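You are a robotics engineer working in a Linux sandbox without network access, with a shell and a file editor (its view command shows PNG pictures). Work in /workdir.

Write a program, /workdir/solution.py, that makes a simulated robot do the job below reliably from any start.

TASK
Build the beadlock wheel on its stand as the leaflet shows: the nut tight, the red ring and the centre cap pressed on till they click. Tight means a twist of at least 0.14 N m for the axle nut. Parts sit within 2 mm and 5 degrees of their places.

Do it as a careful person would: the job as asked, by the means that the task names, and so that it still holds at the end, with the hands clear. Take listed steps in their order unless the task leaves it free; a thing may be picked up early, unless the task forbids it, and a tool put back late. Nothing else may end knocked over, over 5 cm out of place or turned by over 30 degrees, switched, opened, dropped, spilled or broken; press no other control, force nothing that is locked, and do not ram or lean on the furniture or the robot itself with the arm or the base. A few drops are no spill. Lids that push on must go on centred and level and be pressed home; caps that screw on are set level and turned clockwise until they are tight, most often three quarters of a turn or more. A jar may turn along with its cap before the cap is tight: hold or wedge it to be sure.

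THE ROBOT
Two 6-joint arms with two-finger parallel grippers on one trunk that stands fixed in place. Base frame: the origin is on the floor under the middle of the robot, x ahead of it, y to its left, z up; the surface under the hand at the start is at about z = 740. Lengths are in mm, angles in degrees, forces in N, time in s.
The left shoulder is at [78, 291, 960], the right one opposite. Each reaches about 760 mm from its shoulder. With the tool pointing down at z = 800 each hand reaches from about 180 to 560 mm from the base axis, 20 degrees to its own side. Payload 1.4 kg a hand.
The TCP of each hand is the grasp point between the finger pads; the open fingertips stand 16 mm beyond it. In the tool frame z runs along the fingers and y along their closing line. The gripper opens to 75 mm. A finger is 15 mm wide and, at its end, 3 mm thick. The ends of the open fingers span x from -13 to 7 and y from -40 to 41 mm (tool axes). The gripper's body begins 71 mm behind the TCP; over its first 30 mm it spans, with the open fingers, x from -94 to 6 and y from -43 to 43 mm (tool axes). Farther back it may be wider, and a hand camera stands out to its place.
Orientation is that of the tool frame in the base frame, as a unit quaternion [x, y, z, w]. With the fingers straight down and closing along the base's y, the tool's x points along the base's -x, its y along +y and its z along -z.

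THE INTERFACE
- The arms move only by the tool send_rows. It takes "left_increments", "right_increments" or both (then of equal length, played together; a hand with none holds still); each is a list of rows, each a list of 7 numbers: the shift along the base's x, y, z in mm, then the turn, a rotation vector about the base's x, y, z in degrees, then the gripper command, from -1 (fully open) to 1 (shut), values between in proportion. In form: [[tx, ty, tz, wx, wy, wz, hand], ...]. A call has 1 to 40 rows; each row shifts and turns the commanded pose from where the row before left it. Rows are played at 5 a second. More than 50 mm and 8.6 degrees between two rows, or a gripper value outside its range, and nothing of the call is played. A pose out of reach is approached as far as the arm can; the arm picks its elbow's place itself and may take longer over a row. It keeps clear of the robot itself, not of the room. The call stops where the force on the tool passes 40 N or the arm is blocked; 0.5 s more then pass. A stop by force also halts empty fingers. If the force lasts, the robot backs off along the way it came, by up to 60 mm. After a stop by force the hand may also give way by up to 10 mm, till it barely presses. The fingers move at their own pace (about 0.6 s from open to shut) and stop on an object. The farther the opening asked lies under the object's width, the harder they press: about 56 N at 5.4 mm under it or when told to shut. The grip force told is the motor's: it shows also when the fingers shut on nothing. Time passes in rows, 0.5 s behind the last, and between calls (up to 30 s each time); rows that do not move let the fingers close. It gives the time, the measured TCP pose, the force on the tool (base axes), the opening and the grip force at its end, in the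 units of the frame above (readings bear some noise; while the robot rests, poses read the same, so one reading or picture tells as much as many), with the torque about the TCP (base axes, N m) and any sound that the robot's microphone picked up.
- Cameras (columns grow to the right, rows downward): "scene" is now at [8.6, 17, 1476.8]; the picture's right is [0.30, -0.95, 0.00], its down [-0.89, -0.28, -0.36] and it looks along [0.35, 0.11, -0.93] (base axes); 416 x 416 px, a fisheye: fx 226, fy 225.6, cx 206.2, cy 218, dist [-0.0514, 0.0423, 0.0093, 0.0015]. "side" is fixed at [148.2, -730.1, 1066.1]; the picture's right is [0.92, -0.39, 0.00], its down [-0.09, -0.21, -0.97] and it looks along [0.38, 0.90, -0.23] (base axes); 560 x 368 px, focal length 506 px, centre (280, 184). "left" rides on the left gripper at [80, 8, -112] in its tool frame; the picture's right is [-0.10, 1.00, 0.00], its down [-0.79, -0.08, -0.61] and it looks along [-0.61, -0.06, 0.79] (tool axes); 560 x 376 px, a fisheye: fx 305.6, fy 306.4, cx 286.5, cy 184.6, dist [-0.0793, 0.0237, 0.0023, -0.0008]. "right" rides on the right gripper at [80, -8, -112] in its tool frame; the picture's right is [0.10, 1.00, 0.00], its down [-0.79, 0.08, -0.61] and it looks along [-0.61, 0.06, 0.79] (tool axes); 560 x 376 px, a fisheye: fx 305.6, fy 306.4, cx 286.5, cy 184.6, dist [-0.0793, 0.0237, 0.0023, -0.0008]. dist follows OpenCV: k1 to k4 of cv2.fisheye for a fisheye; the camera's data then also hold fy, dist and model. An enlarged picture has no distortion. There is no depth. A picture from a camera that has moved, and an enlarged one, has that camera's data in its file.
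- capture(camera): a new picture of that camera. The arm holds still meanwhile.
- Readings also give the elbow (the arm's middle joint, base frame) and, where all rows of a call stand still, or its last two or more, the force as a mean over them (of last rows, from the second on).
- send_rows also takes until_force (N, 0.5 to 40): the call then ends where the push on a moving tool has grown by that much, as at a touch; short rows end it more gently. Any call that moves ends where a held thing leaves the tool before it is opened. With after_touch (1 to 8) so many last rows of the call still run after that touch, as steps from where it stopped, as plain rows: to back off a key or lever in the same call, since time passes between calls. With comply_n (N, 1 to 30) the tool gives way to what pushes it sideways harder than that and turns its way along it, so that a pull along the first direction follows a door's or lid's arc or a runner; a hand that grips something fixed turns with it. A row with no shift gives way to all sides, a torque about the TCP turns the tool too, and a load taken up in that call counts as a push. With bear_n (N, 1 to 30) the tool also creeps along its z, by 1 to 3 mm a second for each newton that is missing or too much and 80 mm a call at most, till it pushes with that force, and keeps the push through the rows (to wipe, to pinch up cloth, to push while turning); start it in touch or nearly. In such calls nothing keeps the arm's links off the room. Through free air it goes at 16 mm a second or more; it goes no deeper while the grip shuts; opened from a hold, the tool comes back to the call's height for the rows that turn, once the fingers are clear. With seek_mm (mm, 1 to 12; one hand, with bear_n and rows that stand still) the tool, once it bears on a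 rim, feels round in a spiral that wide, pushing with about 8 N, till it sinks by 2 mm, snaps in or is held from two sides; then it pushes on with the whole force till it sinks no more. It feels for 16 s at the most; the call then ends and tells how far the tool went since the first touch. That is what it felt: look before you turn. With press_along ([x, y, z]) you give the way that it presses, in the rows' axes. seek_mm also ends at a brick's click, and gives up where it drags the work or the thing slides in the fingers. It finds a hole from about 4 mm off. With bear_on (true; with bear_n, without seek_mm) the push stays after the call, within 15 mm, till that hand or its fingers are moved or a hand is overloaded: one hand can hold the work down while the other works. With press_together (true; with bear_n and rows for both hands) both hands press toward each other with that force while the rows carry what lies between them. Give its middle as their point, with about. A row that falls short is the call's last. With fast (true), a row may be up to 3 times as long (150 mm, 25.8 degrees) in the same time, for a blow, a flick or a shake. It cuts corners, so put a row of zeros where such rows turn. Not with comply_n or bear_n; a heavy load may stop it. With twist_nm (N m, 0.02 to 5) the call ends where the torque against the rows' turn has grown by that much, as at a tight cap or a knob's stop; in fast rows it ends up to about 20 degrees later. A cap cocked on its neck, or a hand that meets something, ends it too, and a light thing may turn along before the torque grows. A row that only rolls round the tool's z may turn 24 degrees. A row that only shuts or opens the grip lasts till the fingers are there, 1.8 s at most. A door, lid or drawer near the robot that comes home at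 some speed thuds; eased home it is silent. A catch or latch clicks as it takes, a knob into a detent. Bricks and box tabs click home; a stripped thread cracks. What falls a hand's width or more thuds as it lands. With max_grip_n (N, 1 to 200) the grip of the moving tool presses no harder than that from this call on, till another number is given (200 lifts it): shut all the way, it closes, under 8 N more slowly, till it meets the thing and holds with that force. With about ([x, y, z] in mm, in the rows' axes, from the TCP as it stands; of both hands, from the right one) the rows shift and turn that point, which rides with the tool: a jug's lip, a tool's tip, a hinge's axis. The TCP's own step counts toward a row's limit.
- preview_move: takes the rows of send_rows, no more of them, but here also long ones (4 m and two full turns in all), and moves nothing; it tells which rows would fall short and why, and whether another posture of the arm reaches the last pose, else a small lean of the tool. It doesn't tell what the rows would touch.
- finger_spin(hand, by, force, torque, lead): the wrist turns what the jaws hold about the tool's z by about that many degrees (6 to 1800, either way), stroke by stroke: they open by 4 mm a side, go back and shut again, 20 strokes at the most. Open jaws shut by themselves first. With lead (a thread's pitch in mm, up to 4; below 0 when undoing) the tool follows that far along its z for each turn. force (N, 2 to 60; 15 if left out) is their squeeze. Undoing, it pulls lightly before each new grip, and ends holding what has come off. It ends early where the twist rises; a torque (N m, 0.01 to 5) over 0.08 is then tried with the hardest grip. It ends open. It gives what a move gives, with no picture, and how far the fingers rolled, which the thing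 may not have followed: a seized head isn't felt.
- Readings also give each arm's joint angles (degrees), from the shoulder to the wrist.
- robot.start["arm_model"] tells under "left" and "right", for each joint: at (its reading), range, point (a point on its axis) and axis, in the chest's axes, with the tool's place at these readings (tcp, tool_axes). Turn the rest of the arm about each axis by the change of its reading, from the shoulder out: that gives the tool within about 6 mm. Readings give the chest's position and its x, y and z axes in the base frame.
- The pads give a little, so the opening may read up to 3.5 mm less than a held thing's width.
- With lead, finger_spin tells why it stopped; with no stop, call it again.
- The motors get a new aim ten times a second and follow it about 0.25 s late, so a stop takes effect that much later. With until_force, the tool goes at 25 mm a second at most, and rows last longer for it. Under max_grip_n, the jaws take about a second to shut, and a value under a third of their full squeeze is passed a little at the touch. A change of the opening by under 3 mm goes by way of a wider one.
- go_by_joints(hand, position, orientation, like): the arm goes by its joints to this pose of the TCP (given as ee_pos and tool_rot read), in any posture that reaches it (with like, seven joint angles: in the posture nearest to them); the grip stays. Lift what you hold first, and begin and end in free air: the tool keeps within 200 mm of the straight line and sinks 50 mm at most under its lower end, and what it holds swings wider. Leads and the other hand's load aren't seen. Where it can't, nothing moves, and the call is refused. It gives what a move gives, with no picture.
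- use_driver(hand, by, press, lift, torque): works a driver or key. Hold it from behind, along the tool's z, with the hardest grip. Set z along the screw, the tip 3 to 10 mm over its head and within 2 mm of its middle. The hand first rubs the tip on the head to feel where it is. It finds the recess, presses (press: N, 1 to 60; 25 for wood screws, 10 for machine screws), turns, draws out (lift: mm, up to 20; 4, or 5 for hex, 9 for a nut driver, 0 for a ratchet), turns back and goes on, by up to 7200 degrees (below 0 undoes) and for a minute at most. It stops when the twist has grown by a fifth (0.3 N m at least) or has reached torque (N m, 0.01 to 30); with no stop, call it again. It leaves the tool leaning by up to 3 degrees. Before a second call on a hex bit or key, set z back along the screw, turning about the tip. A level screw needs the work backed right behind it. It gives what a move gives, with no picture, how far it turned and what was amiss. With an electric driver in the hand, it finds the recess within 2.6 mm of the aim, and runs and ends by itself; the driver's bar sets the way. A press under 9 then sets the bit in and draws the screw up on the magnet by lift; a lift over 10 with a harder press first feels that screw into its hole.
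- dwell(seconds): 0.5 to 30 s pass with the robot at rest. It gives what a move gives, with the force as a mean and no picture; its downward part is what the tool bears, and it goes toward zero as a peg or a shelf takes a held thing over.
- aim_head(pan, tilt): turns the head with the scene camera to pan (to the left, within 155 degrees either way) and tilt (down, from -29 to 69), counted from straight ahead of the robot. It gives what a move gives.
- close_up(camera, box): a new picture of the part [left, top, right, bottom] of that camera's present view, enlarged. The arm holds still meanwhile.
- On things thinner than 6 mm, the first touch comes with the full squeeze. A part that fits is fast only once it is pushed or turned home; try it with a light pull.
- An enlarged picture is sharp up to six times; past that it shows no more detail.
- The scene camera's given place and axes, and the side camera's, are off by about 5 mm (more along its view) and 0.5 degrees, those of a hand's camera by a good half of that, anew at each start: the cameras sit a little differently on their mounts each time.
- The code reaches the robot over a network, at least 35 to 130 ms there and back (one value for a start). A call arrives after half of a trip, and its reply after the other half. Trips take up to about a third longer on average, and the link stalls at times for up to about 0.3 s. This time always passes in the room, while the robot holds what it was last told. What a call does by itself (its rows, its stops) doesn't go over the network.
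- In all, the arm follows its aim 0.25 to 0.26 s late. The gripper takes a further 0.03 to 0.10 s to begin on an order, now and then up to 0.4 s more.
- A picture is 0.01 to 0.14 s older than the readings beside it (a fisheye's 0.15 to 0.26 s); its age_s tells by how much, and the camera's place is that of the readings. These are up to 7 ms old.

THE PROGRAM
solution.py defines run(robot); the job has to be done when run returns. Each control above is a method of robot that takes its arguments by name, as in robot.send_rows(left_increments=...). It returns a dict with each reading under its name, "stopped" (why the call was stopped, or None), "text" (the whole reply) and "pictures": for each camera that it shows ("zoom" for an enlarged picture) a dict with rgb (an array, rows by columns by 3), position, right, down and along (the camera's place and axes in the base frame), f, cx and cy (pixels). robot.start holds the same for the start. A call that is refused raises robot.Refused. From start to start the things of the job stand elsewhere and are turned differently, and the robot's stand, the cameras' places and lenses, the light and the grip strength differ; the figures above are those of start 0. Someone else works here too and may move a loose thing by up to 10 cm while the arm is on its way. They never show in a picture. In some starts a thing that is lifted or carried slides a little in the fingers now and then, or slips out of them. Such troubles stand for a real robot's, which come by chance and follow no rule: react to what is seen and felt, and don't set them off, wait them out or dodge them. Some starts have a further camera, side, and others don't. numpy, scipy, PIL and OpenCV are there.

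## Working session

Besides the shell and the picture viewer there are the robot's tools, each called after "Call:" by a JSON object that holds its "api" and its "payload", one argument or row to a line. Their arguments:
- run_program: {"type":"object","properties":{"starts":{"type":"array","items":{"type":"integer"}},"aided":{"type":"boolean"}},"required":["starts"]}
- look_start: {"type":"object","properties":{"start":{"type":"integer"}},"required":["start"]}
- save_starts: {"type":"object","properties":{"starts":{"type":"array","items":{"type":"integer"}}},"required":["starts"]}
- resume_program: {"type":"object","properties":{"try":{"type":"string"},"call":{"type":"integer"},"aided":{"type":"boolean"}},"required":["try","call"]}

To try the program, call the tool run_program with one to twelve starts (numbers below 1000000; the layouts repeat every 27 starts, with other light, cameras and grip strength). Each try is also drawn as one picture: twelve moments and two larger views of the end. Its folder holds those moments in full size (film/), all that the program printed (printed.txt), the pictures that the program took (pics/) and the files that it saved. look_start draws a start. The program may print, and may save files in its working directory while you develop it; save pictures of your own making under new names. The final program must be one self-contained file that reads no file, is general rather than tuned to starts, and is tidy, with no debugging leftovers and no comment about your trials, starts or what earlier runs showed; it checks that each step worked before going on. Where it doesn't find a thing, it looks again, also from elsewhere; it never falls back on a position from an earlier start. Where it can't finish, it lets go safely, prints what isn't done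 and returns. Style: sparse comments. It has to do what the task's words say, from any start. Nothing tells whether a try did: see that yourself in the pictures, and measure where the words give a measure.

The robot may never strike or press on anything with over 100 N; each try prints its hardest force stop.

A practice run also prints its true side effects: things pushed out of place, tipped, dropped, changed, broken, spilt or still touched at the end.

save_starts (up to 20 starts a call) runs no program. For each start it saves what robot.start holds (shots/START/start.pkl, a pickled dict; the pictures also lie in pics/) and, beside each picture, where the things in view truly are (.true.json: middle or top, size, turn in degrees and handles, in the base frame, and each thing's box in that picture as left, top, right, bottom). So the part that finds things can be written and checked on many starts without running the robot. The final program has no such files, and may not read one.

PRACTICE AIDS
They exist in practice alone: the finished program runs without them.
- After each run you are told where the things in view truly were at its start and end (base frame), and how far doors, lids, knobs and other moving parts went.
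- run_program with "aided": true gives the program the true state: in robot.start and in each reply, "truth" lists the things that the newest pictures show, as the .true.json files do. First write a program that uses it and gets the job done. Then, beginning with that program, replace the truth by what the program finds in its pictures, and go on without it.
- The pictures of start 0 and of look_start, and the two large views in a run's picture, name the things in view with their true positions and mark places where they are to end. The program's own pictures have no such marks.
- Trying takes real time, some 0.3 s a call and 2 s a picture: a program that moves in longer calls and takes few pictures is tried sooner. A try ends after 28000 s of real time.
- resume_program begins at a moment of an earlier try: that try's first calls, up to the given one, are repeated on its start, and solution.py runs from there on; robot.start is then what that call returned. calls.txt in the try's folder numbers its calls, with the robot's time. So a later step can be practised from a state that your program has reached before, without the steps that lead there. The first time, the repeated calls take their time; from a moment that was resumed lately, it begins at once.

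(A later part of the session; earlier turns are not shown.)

```bash
cd /workdir && cat parts.py arm.py bench.py
```

```text
def upright_edges(flats, z0, z1):
    return np.vstack([segment(c, c + [0, 0, z1 - z0]) for c in hex_corners(flats, z0)])


def plate_edges(x, y, z):
    return np.vstack([segment([s * x, 6 - y, z], [s * x, y - 6, z], 3) for s in (-1, 1)]
                     + [segment([6 - x, s * y, z], [x - 6, s * y, z], 3) for s in (-1, 1)])


HUB = Shape([(3.3, 0), (11, 0), (11, 2.5), (7, 2.5), (7, 35.5), (3.3, 35.5)],
            [(3.5, 0), (11.1, 0.1), (10.8, 2.3), (3.5, 35.5)], [((11, 0), (11, 2.3))],
            np.vstack([hexagon(13.5, 35.3), hexagon(14, 2.7), upright_edges(14, 3, 35)]), sixfold=True, hex_above=2.5)
BACK = Shape([(7.5, 10), (18.9, 10), (18.9, 0), (28, 0), (28, 4), (25.6, 4), (25.6, 9), (23.9, 11), (21.9, 11), (21.9, 13.5),
              (20.4, 15), (7.5, 15)],
             [(18.9, 0), (28, 0.3), (28, 3.8), (25.6, 9), (23.9, 11), (21.9, 13.5), (20.4, 15)], [((28, 0), (28, 4))],
             np.vstack([web(10), web(15)]), sixfold=True)
TYRE = Shape([(25.8, 3), (38, 0), (49, 5), (53, 14), (53, 30), (49, 39), (38, 44), (25.8, 41)], [(25.8, 41), (25.8, 3)])
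BRASS = Shape([(22.2, 0), (25.35, 0), (25.35, 26), (22.2, 26)],
              [(25.3, 0.7), (25.3, 25.1), (22.2, 25.1), (22.2, 0.7)], [((25.35, 0.7), (25.35, 25))])
FRONT = Shape([(7.5, 13), (18.9, 13), (18.9, 0), (20.4, 0), (21.9, 1.5), (21.9, 12), (23.9, 12), (25.6, 14), (25.6, 17), (28, 17),
               (28, 21), (21.7, 21), (21.7, 23.9), (20.6, 25), (19.4, 25), (18.3, 18), (7.5, 18)],
              [(18.9, 13), (18.9, 0), (21.9, 1.5), (23.9, 12), (25.6, 14), (28, 17.3), (27.8, 20.4), (21.7, 23.9), (19.4, 25), (18.3, 18)],
              [((21.9, 1.5), (21.9, 11))], np.vstack([web(13), web(18)]), sixfold=True)
NUT = Shape([(3, 0), (9.2, 0), (10, 0.8), (10, 11.2), (9.2, 12), (6, 12), (6, 15.9), (4.9, 17), (3, 17)],
            [(3.4, 0), (9.8, 0.6), (9.6, 11.6), (6, 15.9), (3.4, 17)], [((9.9, 0.6), (9.9, 11.2)), ((6, 12), (6, 15.9))])
RING = Shape([(22.3, 0.8), (23.1, 0), (28.2, 0), (29, 0.8), (29, 6.2), (28.2, 7), (23.1, 7), (22.3, 6.2)],
             [(29, 0.8), (29, 6.2), (22.3, 6.2), (22.3, 0.8)], [((29, 0.8), (29, 6.2))])
CAP = Shape([(0, 6), (6.1, 6), (6.1, 0), (9.5, 0), (9.5, 8.7), (7.4, 11), (0, 11)],
            [(6.1, 0), (9.5, 0.3), (9.5, 8.7), (7.4, 11)], [((9.5, 0.3), (9.5, 8.7))])
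AXLE = Shape([(0, 12), (9, 12), (9, 24.5), (3, 25), (3, 71.6), (1.7, 73), (0, 73)],
             [(9, 12.5), (8.8, 24.5), (1.8, 72.8)], [((9, 13), (9, 24.3)), ((3, 25), (3, 71.5))])
STAND = Shape(AXLE.section, AXLE.rings, AXLE.walls, np.vstack([plate_edges(52.95, 59.8, 12), plate_edges(54.4, 61.35, 11.45)]))

FINGER_OUTLINE = np.array([(8.6, 6.2, -16.4), (8.3, 5.7, -13.3), (5.55, 2.8, 14.5), (5.4, 1.9, 15.8), (5.55, 0, 14.5),
                           (-3.2, 0, 15), (-6.7, 0, 13.3), (-17.7, 0, 0.8)])
FINGER = np.array([(15.5, -6, 5.5, 2.5), (13, -8, 5.6, 3), (1, -17.7, 7, 4.5), (-14, -28, 8.4, 6), (-28, -36, 9.7, 12),
                   (-42, -44, 11.5, 18), (-50, -55, 12, 22), (-71, -94, 12, 22)])  # z, x from, x to, thickness

NAMES = {HUB: "hub", BACK: "back rim half", TYRE: "tyre", BRASS: "brass ring", FRONT: "front rim half",
         NUT: "nut", RING: "red ring", CAP: "cap"}
SKINS = {HUB: [(5.2, 35.5), (2, 26), (2, 15)], BACK: [(9.5, 15), (19, 15)], TYRE: [(33, 43), (44, 42)], BRASS: [(23.8, 26)],
         FRONT: [(25, 21), (9.5, 18)], NUT: [(8, 12), (7, 8)], RING: [(23.8, 7), (27.6, 7)], CAP: [(4, 11)], STAND: [(30, 12), (45, 12)]}


class Trouble(Exception):
    pass


class Slipped(Trouble):
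    pass


class StandLost(Trouble):
    pass


class NoGrip(Trouble):
    pass


class Calibration:
    """Where the tool truly is at given joint readings: a Kalman filter on joint offsets, sag and a local rest."""

    DOUBT = np.r_[[2.0] * 6, 0, 0.6, 0.6, 2, 1.5, 0.8, 7, 7, 6, 0.5, 0.5, 0.5, [0.8] * 3, [0.35] * 3, [1.0] * 3, [0.2] * 3]

    def __init__(self, kin):
        self.kin, self.x, self.P = kin, np.zeros(30), np.diag(self.DOUBT ** 2)
        self.last, self.odd = None, None

    def nearness(self, tool):
        return 0.0 if self.last is None else np.exp(-np.linalg.norm(self.last.to(tool) * [1, 1, 1, 3, 3, 3]) / 250)

    def weights(self, q):
        tool, pts, axes = self.kin.forward(q)
        return tool, (np.cross((pts[3] + tool.p) / 2 - pts, -UP) * axes).sum(1) / 300, pts, axes

    def tool(self, q):
        told, load, _, _ = self.weights(q)
        tool = self.kin.forward(q + self.x[:6] + self.x[6:12] * load)[0]
        tool = tool.turned(self.x[15:18], np.array([400, 0, TABLE])).shifted(self.x[12:15])
        return (tool @ Pose(self.x[18:21], turn(self.x[21:24]))).plus(self.x[24:] * self.nearness(told))

    def joints(self, goal, q, rounds=6):
        aim = goal
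        for _ in range(rounds):
            q = self.kin.inverse(aim.plus(self.tool(q).to(self.kin.forward(q)[0])) if aim is goal else aim, q)
            if q is None:
                return None
            miss = self.tool(q).to(goal)
            if np.abs(miss).max() < 0.04:
                break
            aim = self.kin.forward(q)[0].plus(miss)
        return q

    def slopes(self, q, point):
        tool, load, pts, axes = self.weights(q)

        def spin(ways, centres):
            return np.c_[np.radians(np.cross(ways, point - centres)), ways].T

        def slide(ways):
            return np.c_[ways, np.zeros((3, 3))].T

        eye, joints = np.eye(3), spin(axes, pts)
        return np.hstack([joints, joints * load, slide(eye), spin(eye, np.array([400, 0, TABLE])),
                          slide(tool.R.T), spin(tool.R.T, tool.p), slide(eye), spin(eye, tool.p)])

    def come_to(self, q):
        told = self.kin.forward(q)[0]
        keep = np.r_[np.ones(24), np.full(6, 0.7 * self.nearness(told))]
        self.x, self.last, self.odd = self.x * keep, told, None
        self.P = self.P * np.outer(keep, keep) + np.diag((1 - keep ** 2) * self.DOUBT ** 2)

    def spread(self, q, point):
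        J = self.slopes(q, point)
        return J @ self.P @ J.T

    def learn(self, q, mount, seen, noise, gate=45):
        """Takes in a measured camera pose. One far off the mark counts only if a second view from the same stop agrees."""
        J, miss = self.slopes(q, seen.p), (self.tool(q) @ mount).to(seen)
        borne_out = self.odd is not None and np.linalg.norm((miss - self.odd) * [1, 1, 1, 3, 3, 3]) < 2
        P = self.P + np.diag(self.DOUBT ** 2) * borne_out
        S = J @ P @ J.T + noise
        if miss @ np.linalg.solve(S, miss) > gate:
            self.odd = miss
            return False
        gain, before = P @ J.T @ np.linalg.inv(S), self.x
        for _ in range(3):
            self.x = before + gain @ ((self.tool(q) @ mount).to(seen) + J @ (self.x - before))
        self.P, self.odd = P - gain @ J @ P, None
        return True


class Arm:
    """One arm, steered in joint space so that the lag that friction leaves in each joint can be made up for."""

    LAG = np.array([[-0.25, -1.55, -0.8, -0.7, -0.45, -0.45], [0.25, 1.2, 0.55, 0.55, 0.45, 0.45]])
    RUN_UP = np.array([0.45, 0.8, 0.9, 0.9, 0.9, 1.0])
    STIFFNESS = np.array([80, 80, 80, 40, 10, 10])

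    def __init__(self, robot, side):
        start = robot.start
        self.robot, self.side, self.sign = robot, side, 1 if side == "left" else -1
        self.kin = Kinematics(start["arm_model"][side], np.array(start["chest position"], float))
        self.cal = Calibration(self.kin)
        self.grip, self.holding, self.taken, self.span, self.heard = -1.0, [], None, 0.0, ""
        self.read(start)
        self.sent, self.aim = self.told, self.q.copy()
        self.lag, self.rising, self.slope = self.LAG.copy(), np.ones(6, bool), UP
        self.lens = Cam(start["pictures"][side])
        self.nominal = self.mount = self.told.inv() @ self.lens.pose

    def read(self, reply):
        s = self.side
        self.reply, self.gap = reply, reply[s + "_finger_gap"]
        self.heard += str(reply.get("heard", ""))
        self.torque = np.array(reply[s + "_torque"])
        self.told = Pose(reply[s + "_ee_pos"], Rot.from_quat(reply[s + "_tool_rot"]).as_matrix())
        q = np.array(reply[s + "_joint angles"], float)[[0, 1, 3, 4, 5, 6]]
        tool, pts, axes = self.kin.forward(q)
        weight = np.repeat([1 / 0.12, 1 / 0.08], 3)
        J = np.c_[np.radians(np.cross(axes, tool.p - pts)), axes].T * weight[:, None]
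        self.q = q + np.linalg.solve(J.T @ J + np.eye(6) / 0.05 ** 2, J.T @ (tool.to(self.told) * weight))

    @property
    def tool(self):
        return self.cal.tool(self.q)

    @property
    def twist(self):
        """The torque against a clockwise turn, from the reading and from how far the last joint trails its aim."""
        return (self.torque[2] + self.STIFFNESS[5] * np.radians(abs(self.aim - self.q)[5])) / 2

    def bearing(self, point):
        return np.degrees(np.arctan2(point[1] - self.kin.pts[0, 1], point[0] - self.kin.pts[0, 0]))

    def joints(self, goal, q=None):
        q = self.cal.joints(goal, self.q if q is None else q)
        if q is None:
            raise Trouble("a pose is out of the %s arm's reach" % self.side)
        return q

    def send(self, aims, hold=1, **options):
        """Plays joint aims as rows, which count in tenths. Gives why they ended early, if they did."""
        rows, pose, why = [], self.sent, None
        for aim in aims:
            goal = self.kin.forward(aim)[0]
            way = pose.to(goal)
            rows_long = max(np.linalg.norm(way[:3]) / 48, np.linalg.norm(way[3:]) / 8.3) / (3 if options.get("fast") else 1)
            for left in range(max(int(np.ceil(rows_long)), 1), 0, -1):
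                step = np.round(pose.to(goal) / left, 1)
                rows.append([*step.tolist(), self.grip])
                pose = pose.plus(step)
        rows += [[0.0] * 6 + [self.grip]] * hold
        for i in range(0, len(rows), 40):
            self.read(self.robot.send_rows(**{self.side + "_increments": rows[i:i + 40]}, **options))
            why = self.reply["stopped"] or next((k for k in self.reply if "reach" in k), None)
            if why:
                note("STOPPED", why)
                self.take_stock()
                break
        else:
            self.sent, self.aim = pose, aims[-1] if len(aims) else self.aim
        if self.holding and ("left the tool" in str(why) or self.gap < self.span - 6):
            raise Slipped("a part slipped out of the %s hand" % self.side)
        return why

    def take_stock(self):
        """After rows that ended early, makes the commanded pose the measured one."""
        self.sent, self.aim = self.told, self.q.copy()
        place, axes, angles = (self.reply[self.side + key] for key in ("_ee_pos", "_tool_rot", "_joint angles"))
        with contextlib.suppress(self.robot.Refused):
            self.read(self.robot.go_by_joints(hand=self.side, position=place, orientation=axes, like=angles))

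    def leads(self, path):
        """Aims that carry each joint along a path against its friction."""
        aims, mark, lag = [], self.q, self.LAG.mean(0)
        for q in path:
            moves = np.abs(q - mark) > 0.12
            lag = np.where(moves, np.where(q > mark, self.LAG[1], self.LAG[0]), lag)
            mark = np.where(moves, q, mark)
            aims.append(q + lag)
        return aims

    def give(self, force, torque=(0, 0, 0)):
        """How far the aims must lie off the joints for the tool to bear with a force and a torque."""
        tool, pts, axes = self.kin.forward(self.q)
        return np.degrees((np.cross(axes, tool.p - pts) @ force / 1000 + axes @ torque) / self.STIFFNESS)

    def line(self, goal, step=20.0, start=None, q=None):
        """Joint angles along the straight way to a pose, slowing toward its end."""
        start, path = start or self.tool, []
        way = start.to(goal)
        n = int(np.ceil(1.3 * max(np.linalg.norm(way[:3]) / step, np.linalg.norm(way[3:]) / 6, 0.5)))
        for t in np.arange(1, n + 1) / n:
            q = self.joints(start.plus(way * (t + 0.3 * np.sin(np.pi * t) * t)), q)
            path.append(q)
        return path

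    def move(self, goal, step=20.0, hold=1):
        return self.send(self.leads(self.line(goal, step)), hold)

    def rise(self, by, step=20.0, hold=1):
        return self.move(self.tool.shifted(UP * by), step, hold)

    def fall(self, goal, top, bottom):
        """Joint angles from one height over a pose to another, with no joint turning back before the pose."""
        path, way = [], 2 * self.rising - 1
        for z in [*np.linspace(top, bottom, max(int(np.ceil((top - bottom) / 4)), 2) + 1), min(bottom, 5), 0]:
            path.append(self.joints(goal.shifted(self.slope * z), path[-1] if path else None))
        return (np.minimum.accumulate((path * way)[::-1])[::-1] * way)[:-2]

    def hover(self, goal, height, slope=UP):
        """Comes down to a height over a pose with each joint running as it will to the end, and learns their lag."""
        q, self.slope = self.joints(goal), slope
        last = q - self.joints(goal.shifted(slope * 6), q)
        self.rising = np.where(np.abs(last) > 0.04, last > 0, self.rising)
        way, which = 2 * self.rising - 1, (self.rising.astype(int), np.arange(6))
        path = self.fall(goal, height + 14, height)
        path[:2] -= np.outer([1, 0.5], way * np.maximum(self.RUN_UP - way * (path[2] - path[0]), 0))
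        why = self.send(self.leads(self.line(self.cal.tool(path[0]), 12)) + list(path[1:] + self.lag[which]), 2)
        if not why:
            note("    lag", self.aim - self.q - self.lag[which], way)
            self.lag[which] += 0.6 * (np.clip(self.aim - self.q, self.LAG[which] - 1, self.LAG[which] + 1) - self.lag[which])
        return why

    def astray(self, goal, height):
        """How far the tool is from where it should hover over a pose."""
        return np.linalg.norm(self.cal.tool(self.fall(goal, height + 14, height)[-1]).p - self.tool.p)

    def sink(self, goal, press=0.0):
        """Goes on down from hovering."""
        aims = list(self.fall(goal, self.tool.p[2] - goal.p[2], 0)[1:] + self.lag[self.rising.astype(int), np.arange(6)])
        return self.send(aims + [aims[-1] + self.give(-UP * press)] * (press > 0), 2)

    def wiggle(self, size=1.0, roll=0.0):
        """Keeps bearing down while the wrist circles, so that a part finds its way in."""
        middle = np.r_[self.aim[:3], self.aim[3:] - self.lag[self.rising.astype(int), np.arange(6)][3:]]
        swings = [[0, 0, 0, (0.65 + 0.5 * s) * np.cos(a), (0.45 + 1.2 * s) * np.sin(a), roll * np.sin(a * 1.5)]
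                  for a, s in zip(np.arange(12) * np.pi / 3, np.linspace(0.4, 1, 12) * size)]
        return self.send([*(middle + swings), middle, self.aim], 2)

    def swing(self, q_end, hold=1):
        """Goes by the joints, never lower than the straight way."""
        a, b = self.kin.forward(self.q)[0], self.kin.forward(q_end)[0]
        n = int(np.ceil(1.3 * max(np.linalg.norm(b.p - a.p) / 35, np.abs(q_end - self.q).max() / 6, 1)))
< truncated lines 289-296 >
...      path.append(q if raised is None else raised)
        return self.send(self.leads(path), hold)

    def press(self, force, rows=3):
        """Bears straight down from where the tool stands."""
        end = self.q + self.LAG.mean(0) + self.give(-UP * force) + np.sign(self.give(-UP)) * np.ptp(self.LAG, axis=0) * [0, 0.5, 0.3, 0, 0, 0]
        return self.send([self.aim + (end - self.aim) * t for t in np.arange(1, rows + 1) / rows], 2)

    def relax(self):
        return self.send([self.q + self.LAG.mean(0)])

    def open_to(self, gap, hold=2, **options):
        self.grip = float(np.clip(1 - gap / 37.6, -1, 1))
        self.send([], hold, **options)


MAT_HUE = np.array([-0.11, 0, 0.07])
SURE = {HUB: 0.47, BACK: 0.42, BRASS: 0.36, FRONT: 0.47, NUT: 0.38, RING: 0.36, CAP: 0.52}  # least scores for a tumbled part


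class Eyes:
    """Finds things with the hand cameras, which are placed in the room by the mat's grid."""

    def __init__(self, robot, room):
        self.robot, self.room = robot, room
        self.mat, self.anchored = None, []
        self.tints = dict.fromkeys(("scene", "left", "right"), np.zeros(3))

    def enlarged(self, camera, u, v, half):
        reply = self.robot.close_up(camera=camera, box=[u - half, v - half, u + half, v + half])
        return Picture(reply["pictures"]["zoom"], self.tints[camera])

    def head_views(self, pan):
        """Enlarged pictures from the head that together cover the table."""
        self.robot.aim_head(pan=pan, tilt=58)
        head = Picture(self.robot.capture(camera="scene")["pictures"]["scene"])
        grey_plate = np.array([(x, y, SHOULDER_PLATE[2]) for x in range(70, 141, 10) for y in range(-150, 151, 15)])
        self.tints["scene"] = head.balance(grey_plate, 0)
        middles = head.pixels(list(itertools.product((300, 600), (-290, -40, 210, 480), [TABLE])))
        return [self.enlarged("scene", int(u), int(v), 50) for u, v in np.clip(middles, 50, len(head.rgb) - 50)]

    def survey(self, pics):
        """Finds the stand and as many parts as it can in the head's pictures."""
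        room = self.room
        heading = grid_heading(pics)
        stand, score = search(pics, STAND, np.array([450, 80, TABLE]), 480, yaws=(heading, heading + 90))
        note("survey", heading, stand and stand.p, stand and stand.yaw, score)
        if score < 0.3:
            return False
        room.layout = room.stand = self.mat = stand @ Pose([0, 0, 0], turn([0, 0, 180 * (stand.R[0, 0] < 0)]))
        for shape in (RING, NUT, TYRE, BACK, FRONT, BRASS, CAP, HUB):
            pose, score = search(pics, shape, stand.p, 330, room)
            note("   ", pose and pose.p, score)
            if score > (0.3 if shape is HUB else 0.43):
                room.places[shape] = pose
        return True

    def snap(self, arm, point, size):
        """An enlarged hand picture, about `size` mm wide at a point."""
        cam = arm.lens.placed(arm.tool @ arm.mount)
        h, w = cam.rgb.shape[:2]
        half = int(np.clip(size / 2 * cam.f[0] / np.linalg.norm(point - cam.p), 47, h / 2 - 1))
        u, v = (int(c) for c in np.clip(cam.pixels(point), half, [w - half, h - half]))
        pic = self.enlarged(arm.side, u, v, half)
        pic.mount = arm.mount @ (arm.told @ arm.nominal).inv() @ pic.pose
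        pic.mark_fingers(pic.mount, arm.gap)
        dump(pic, arm, self)
        return pic.placed(arm.tool @ pic.mount)

    def fit_fingers(self, arm):
        """Finds how the camera sits on the hand by the outline of the open fingers."""
        pic = self.snap(arm, arm.tool.p, 150)
        pic, pic.hand = pic.placed(pic.mount), None
        lines = [(FINGER_OUTLINE + [0, arm.gap / 2, 0]) * [1, side, 1] for side in (-1, 1)]
        fingers = Shape([(0, 0), (1, 0), (1, 1)], [], marks=np.vstack([segment(a, b, 0.5) for c in lines for a, b in zip(c, c[1:])]))
        _, uv, normal = pic.visible(fingers, Pose([0, 0, 0]))
        px = pic.f[0] / 150
        fits = [refine(pic, fingers, Pose(pic.R @ np.r_[shift / px, 0]), [4, 4, 4, 0.2, 0.2, 0.2], widths=COARSE_TO_FINE)
                for shift, _ in pic.slides(uv, normal, 9 * px)]
        pose, score = max(fits, key=lambda fit: fit[1])
        note("fingers", pose.p, score)
        if score > 0.55:
            arm.mount = arm.mount.shifted(-pose.p)
        return score > 0.55

    def covered(self, pic, arm):
        """The pixels where known things hide the mat."""
        room, mask = self.room, pic.hand[2].copy()
        hulls = [room.stand.at(list(itertools.product((-59, 59), (-66, 66), (0, 13))))]
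        bodies = [*room.places.items(), *room.stacked(), *[(shape, arm.tool @ pose) for shape, pose in arm.holding]]
        hulls += [pose.at(np.vstack([circle(shape.radius + 3, z, gap=20)[:, :3] for z in (0, shape.height)])) for shape, pose in bodies]
        for pts in hulls:
            if ((pts - pic.p) @ pic.R[:, 2]).min() > 10:
                cv2.fillConvexPoly(mask, cv2.convexHull(pic.pixels(pts).round().astype(np.int32)), 1)
        return mask > 0

    def wide_views(self, arm):
        """Wide hand pictures: the middle of the view, then its sides, first the one toward the stand."""
        cam = arm.lens.placed(arm.tool @ arm.mount)
        middle, *sides = cam.p + 200 * cam.rays([(286, 130), (170, 130), (400, 130)])
        yield self.snap(arm, middle, 400)
        for point in sorted(sides, key=lambda point: np.linalg.norm(point - self.room.stand.p)):
            yield self.snap(arm, point, 150)

    def by_grid(self, pic, arm):
        found = grid_pose(pic, self.mat, self.covered(pic, arm))
        if found is None or np.trace(found[1][:3, :3]) > 2.0 ** 2:
            return None
        return found[0], found[1] + np.diag([0.1, 0.1, 0.1, 0.03, 0.03, 0.03]) ** 2

    def anchor(self, arm):
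        """Ties an arm to the mat's squares by the stand."""
        room, fits = self.room, []
        round_stand = room.stand.at([(x, y, 0) for x in range(-120, 61, 10) for y in range(-120, 121, 10) if max(-x, abs(y)) > 75])
        for wide in self.wide_views(arm):
            self.tints[arm.side] = wide.balance(round_stand, MAT_HUE)
            found = self.by_grid(wide, arm)
            if found:
                close = self.snap(arm, room.stand.at([0, 0, 25]), 230)
                stand, score = find_upright(close.placed(found[0] @ wide.pose.inv() @ close.pose), room.stack(), room.stand, 45, count=5)
                note("anchor", wide.pose.to(found[0]), stand.p - room.stand.p, stand.yaw, score)
                fits.append((score, stand, wide.mount, *found))
                if score > 0.52:
                    break
        arm.cal.come_to(arm.q)
        for score, stand, mount, seen, noise in sorted(fits, key=lambda fit: -fit[0]):
            shift = (room.stand.p - stand.p) * [1, 1, 0]
            if self.anchored:
                shift = self.mat.R @ (np.round(shift @ self.mat.R / PITCH) * PITCH)
            if score > 0.35 and arm.cal.learn(arm.q, mount, seen.shifted(shift), noise):
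                self.mat, room.stand = self.mat if self.anchored else self.mat.shifted(shift), stand.shifted(shift)
                self.anchored.append(arm)
                return

    def learn_from(self, pic, arm):
        found = self.by_grid(pic, arm)
        if not found:
            return False
        seen, noise = found
        weight = np.linalg.inv(arm.cal.spread(arm.q, seen.p) + noise)
        options = [seen.shifted(self.mat.R @ [i * PITCH, j * PITCH, 0]) for i in (-1, 0, 1) for j in (-1, 0, 1)]
        seen = min(options, key=lambda pose: pic.pose.to(pose) @ weight @ pic.pose.to(pose))
        note("   fix", pic.pose.to(seen), round(pic.pose.to(seen) @ weight @ pic.pose.to(seen)), np.sqrt(np.diag(noise)[:3]))
        return arm.cal.learn(arm.q, pic.mount, seen, noise)

    def fix(self, arm):
        """Finds where the hand truly is."""
        arm.cal.come_to(arm.q)
        for pic in self.wide_views(arm):
            self.learn_from(pic, arm)
            if arm.cal.spread(arm.q, arm.tool.p)[2, 2] < 0.4 ** 2:
                return
        note("WEAK FIX", arm.cal.spread(arm.q, arm.tool.p)[2, 2] ** .5)

    def locate(self, arm, shape, pose, reach):
        """The pose of a part near where it is thought to be, or None."""
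        room, others = self.room, self.room.besides(shape)
        pic = self.snap(arm, shape.middle(pose), 2 * (shape.radius + reach) + 16)
        if pose.tilt < 0.1:
            pose, score = find_upright(pic, shape, pose, reach, others)
        else:
            pose, score = fit_near(pic, shape, [pose], None, [5, 5, 1, 6, 6, 8], others, reach)
        if shape in room.handled:
            if reach > 10:
                rival, merit = find_tumbled(pic, shape, attitudes(shape, [shape.middle(pose)]), reach, room)
                note("   rival", rival and rival.tilt, merit, score)
                if merit > max(score + 0.06, SURE[shape]):
                    pose, score = rival, merit
            pose = at_rest(pic, shape, pose, room)
        note("   locate", pose.p, pose.yaw, pose.tilt, score, has_colour(pic, shape, pose))
        show("locate", pic, [(shape, pose)], others)
        return pose if score > 0.3 else None

    def sees(self, arm, point):
        cam = arm.lens.placed(arm.tool @ arm.mount)
        u, v = cam.pixels(point)
        return 70 < u < 490 and 15 < v < 160 and np.linalg.norm(point - cam.p) < 1.9 * (cam.p[2] - TABLE)

    def look_round(self, arm, shape, point):
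        """Searches round a point for a part."""
        pic = self.snap(arm, point, 190 + 2 * shape.radius)
        for pose in fallen_guesses(pic, shape, point, self.room) if shape in self.room.handled else ():
            close = self.snap(arm, shape.middle(pose), 2 * shape.radius + 80)
            pose, score = find_tumbled(close, shape, [pose, *attitudes(shape, [shape.middle(pose)])], 10, self.room)
            note("   close", pose and shape.middle(pose), pose and pose.tilt, score)
            if score > SURE[shape]:
                show("fallen", close, [(shape, pose)], self.room.besides(shape))
                return at_rest(close, shape, pose, self.room)
        pose, score = search([pic], shape, point, 135, self.room)
        note("look round", point, None if pose is None else pose.p, score)
        return self.locate(arm, shape, pose, 8) if score > 0.3 else None

    def in_grip(self, arm, shape, pose):
        """Measures how a part that still stands on its ground lies between the shut fingers."""
        self.fix(arm)
        pic = self.snap(arm, shape.middle(pose), 2 * min(shape.radius, 40) + 50)
        across = arm.tool.R[:, 1]
        if shape is not TYRE:
            pose = pose.shifted(across * (across @ (arm.tool.p - shape.middle(pose))))
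        seen, score = fit_near(pic, shape, [pose], pose, [2, 2, 0.02, 1, 1, 5] if shape is not TYRE else [3, 3, 2, 5, 5, 0], (), 4)
        note("   grip", pose.to(seen), score)
        show("grip", pic, [(shape, seen)])
        arm.taken = arm.tool.inv() @ (seen if score > 0.3 else pose)
        arm.holding = [(shape, arm.taken)]

    def in_hand(self, pic, arm, others=(), settled=True):
        """Brings the pose of the held part in the tool's frame up to date. Gives the fit's score."""
        (shape, held), tool = arm.holding[0], pic.pose @ pic.mount.inv()
        pose, pinch = tool @ held, tool.at([0, 0, 9])
        best = fit_near(pic, shape, [pose], pose, [0.6, 0.4, 0.5, 0.8, 1.2, 1], others, 2, tool.R)
        if shape is TYRE:
            turns = [(a, b, 0) for a in range(-40, 41, 8) for b in (-8, 0, 8)] if not settled else [(4, 0, 0), (-4, 0, 0)]
        else:
            turns = [(0, b, 0) for b in ((-20, -10, 10, 20) if not settled else (-7, 7))]
        guesses = [pose] + [pose.turned(tool.R @ a, pinch) for a in turns]
        loose = fit_near(pic, shape, guesses, None, [4, 3, 4, 6, 6, 6] if shape is TYRE else [1, 1, 1, 2, 6, 6], others, 8, tool.R)
        note("   hand", held.to(tool.inv() @ best[0]), best[1], held.to(tool.inv() @ loose[0]), loose[1])
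        turned = np.linalg.norm(best[0].to(loose[0])[3:])
        pose, score = loose if loose[1] > best[1] + 0.05 + min(0.015 * turned, 0.15) else best
        if shape is not TYRE:
            # One picture tells little of depth, so the gripped spot is taken to slide straight down only.
            first = tool @ arm.taken
            spot = [0, 0, np.clip(first.local(pinch)[2], 0, shape.height)]
            ray = pose.at(spot) - pic.p
            pose = pose.shifted(ray * ((first.at(spot) - pose.at(spot))[:2] @ ray[:2]) / (ray[:2] @ ray[:2]))
            note("      since grip", first.to(pose))
        show("held", pic, [(shape, pose)], others)
        if score > 0.25:
            arm.holding = [(shape, tool.inv() @ pose)]
        return score

    def felt_at(self, arm, higher):
        """Moves the held part's pose along the line of sight, where touch shows it to be higher than it seemed."""
        shape, held = arm.holding[0]
        ray = held.p - arm.mount.p
        shift = ray * higher / (arm.tool.R @ ray)[2]
        arm.taken, arm.holding = arm.taken.shifted(shift), [(shape, held.shifted(shift))]
        note("felt", shift)

    def at_stand(self, arm):
        """One look at the stand and at what the hand holds over it: the stand's pose as this arm sees it, or None."""
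        room = self.room
        pic = self.snap(arm, room.stand.at([0, 0, 45]), 175)
        arm.cal.come_to(arm.q)
        sure = self.learn_from(pic, arm)
        pic = pic.placed(arm.tool @ pic.mount)
        if arm.holding:
            self.in_hand(pic, arm, room.stacked())
        others = [(shape, arm.tool @ pose) for shape, pose in arm.holding]
        stack = room.stack()
        stand, score = fit_near(pic, stack, [room.stand], room.stand, [3, 3, 0.2, 0.05, 0.05, 1] if sure else [3, 3, 1, 0.2, 0.2, 1], others, 8)
        if sure:
            still = refine(pic, stack, room.stand, [0.2, 0.2, 0.1, 0.02, 0.02, 0.1], others, widths=COARSE_TO_FINE[2:])
            note("   still", room.stand.to(still[0]), still[1], room.stand.to(stand), score)
            if score < max(still[1] + 0.08, 0.35):
                stand, score = still
            else:
                room.stand = stand
        note("   stand", room.stand.to(stand), score, sure)
        show("stand", pic, [(stack, stand)], others)
        return stand if score > (0.17 if sure else 0.25) else None

    def find_stand(self, arm):
        """Searches for the stand round its last place."""
        room = self.room
        self.fix(arm)
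        pic = self.snap(arm, room.stand.p, 400)
        stack = room.stack()
        stand, score = max((find_upright(pic, stack, room.stand.turned([0, 0, yaw], room.stand.p), 115, room.places.items())
                            for yaw in range(-60, 61, 12)), key=lambda fit: fit[1])
        note("find stand", room.stand.to(stand), score)
        if score > 0.3:
            room.stand = stand
```

```bash
cd /workdir && cat d_topple.py d_t2.py dev.py t_right.py lg.sh; ls runs | tail -8
```

```text
_rest=best_rest
MODE={'flip':False}
def best_rest(arm,room,shape,held,gap,spots):
    return _rest(arm,room,shape,held@Pose([0,0,shape.height],turn([180,0,0])) if MODE['flip'] else held,gap,spots)
def topple(job,shape):
    room=job.room;MODE['flip']=True
    for k in range(2):
        place=room.places[shape];g=job.grip=WaistPinch(shape,place)
        spots={a:room.free_spots(shape,a)[:9:4] for a in job.arms}
        c,arm,h,l=best_grip(job.arms if k==0 else [arm],room,shape,g,g.leans,place,lambda a,held:best_rest(a,room,shape,held,g.opening,spots[a])[0])
        note('topple',NAMES[shape],c,arm and arm.side,h,l)
        if arm is None: MODE['flip']=False;return
        job.taken_by=arm,h,l;job.use(arm);arm.open_to(g.opening,0)
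        job.travel(arm,g.on(place,h,l).shifted(UP*(62-g.low)))
        if k==0: job.sight(arm,shape,20)
    try:
        if job.grasp(arm,shape,h,l): job.set_down(arm,spots[arm])
    finally: MODE['flip']=False

def run(robot):
    job=Job(timed(robot));job.begin()
    for step in STEPS:
        note('=====',step.name,timed.report())
        try:
            if step.shape is not TYRE: topple(job,step.shape)
        except Trouble as e:
            note('MISHAP topple',repr(e));job.find(step.shape,job.recover(step,e))
        note('=== toppled',job.room.places[step.shape].tilt,timed.report())
        job.build(step)
    job.leave()

PARTS={v:k for k,v in NAMES.items()}
np.set_printoptions(suppress=True,precision=2,linewidth=200)
def note(*a):
    with open('log.txt','a') as f: print(*[round(float(x),2) if isinstance(x,(float,np.floating)) else x for x in a],file=f)
log=note
def show(name,pic,items,others=(),size=560):
    im=(255*(pic.rgb/255.)**.6).astype(np.uint8)
    for s,p in items:
        for q in pic.visible(s,p,others)[1]: cv2.circle(im,(int(q[0]*16),int(q[1]*16)),10,(0,255,0),-1,cv2.LINE_AA,4)
    show.n=getattr(show,'n',0)+1
    cv2.imwrite('%02d_%s.png'%(show.n,name),im[:,:,::-1])
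def cheat(robot,room,eyes):
    s=int(np.argmin(np.linalg.norm(np.array(LEFT)-robot.start['left_ee_pos'],axis=1)))
    for k,(x,y,a) in LAY[s].items():
        if k=='STAND': room.stand=Pose([x,y,TABLE],turn([0,0,a+90]))
        else: room.places[globals()[k]]=Pose([x,y,TABLE],turn([0,0,a]))
    eyes.mat=Pose(room.stand.p,room.stand.R)

def side(robot,name='side'):
    pass

def dump(pic,arm,eyes):
    import pickle
    def P(p): return None if p is None else (p.p,p.R)
    N={v:k for k,v in PARTS.items()};r=eyes.room
    with open('dump.pkl','ab') as f: pickle.dump(dict(pose=P(arm.tool@pic.mount),mount=P(pic.mount),gap=arm.gap,side=arm.side,q=arm.q,t=arm.reply['time'],mat=P(eyes.mat),stand=P(r.stand),
      places={N[s]:P(p) for s,p in r.places.items()},built=[(N[s],P(p)) for s,p in r.built],holding=[(N[s],P(p)) for s,p in arm.holding],f=pic.f[0],c=pic.c),f)

import time as _time
class timed:
    T={};t0=_time.time();now=0
    def __init__(s,r): s.r=r
    def __getattr__(s,k):
        f=getattr(s.r,k)
        if k in('start','Refused'): return f
        def g(**kw):
            t=_time.time();x=f(**kw);e=timed.T.setdefault(k,[0,0]);e[0]+=1;e[1]+=_time.time()-t;timed.now=x.get('time',timed.now);timed.last=x
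            if 'heard' in x: note('HEARD',x['heard'])
            return x
        return g
    @staticmethod
    def report(): return 'sim %.0f real %.0f cpu %.0f'%(timed.now,_time.time()-timed.t0,_time.process_time()),{k:(v[0],round(v[1])) for k,v in timed.T.items()}
Arm.force=property(lambda a:np.array(a.reply[a.side+'_contact_force']))
from mock import *
rng=np.random.default_rng(1)
def lying(shape,p,tilt,az):
    P=Pose([0,0,0],turn([0,0,az])@turn([0,tilt,0]));m=shape.middle(P)
    return P.shifted(np.r_[p[:2]-m[:2],TABLE-shape.levels(P)[0]])
if __name__=='__main__':
  for s in map(int,sys.argv[1:]):
    w=World(s,'plain',rng);job=Job(w);job.eyes.survey(0);room=job.room
    for shape,tilt in((FRONT,180),(BACK,180),(CAP,180),(CAP,90),(HUB,96),(BRASS,90),(NUT,90),(RING,180)):
        keep=room.places[shape];place=room.places[shape]=lying(shape,keep.p,tilt,rng.uniform(0,360));g=WaistPinch(shape,place);t=time.time()
        rest=lambda arm,held:best_rest(arm,room,shape,held,g.opening,room.free_spots(shape,arm)[:9:4])
        c,arm,h,l=best_grip(job.arms,room,shape,g,g.leans,place,lambda a,h:rest(a,h)[0])
        if arm:
            held=g.on(place,h,l).inv()@place;T=rest(arm,held)[1]
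            print(s,NAMES[shape],tilt,'cost %.1f'%c,arm.side,round(h-arm.bearing(place.p)),l,'-> tilt %.0f'%(T@held).tilt,'%.0fs'%(time.time()-t))
        else: print(s,NAMES[shape],tilt,'NONE',place.p,round(place.toward),'%.0fs'%(time.time()-t))
        room.places[shape]=keep
#!/bin/bash
grep -v "fix\|   stand\|   hand\|still\|since\|  lag\|locate" runs/$1*/log.txt -h | cut -c1-${2:-230}
048_start230
049_start219
049_start223
049_start230
050_start216
050_start219
050_start223
050_start230
```

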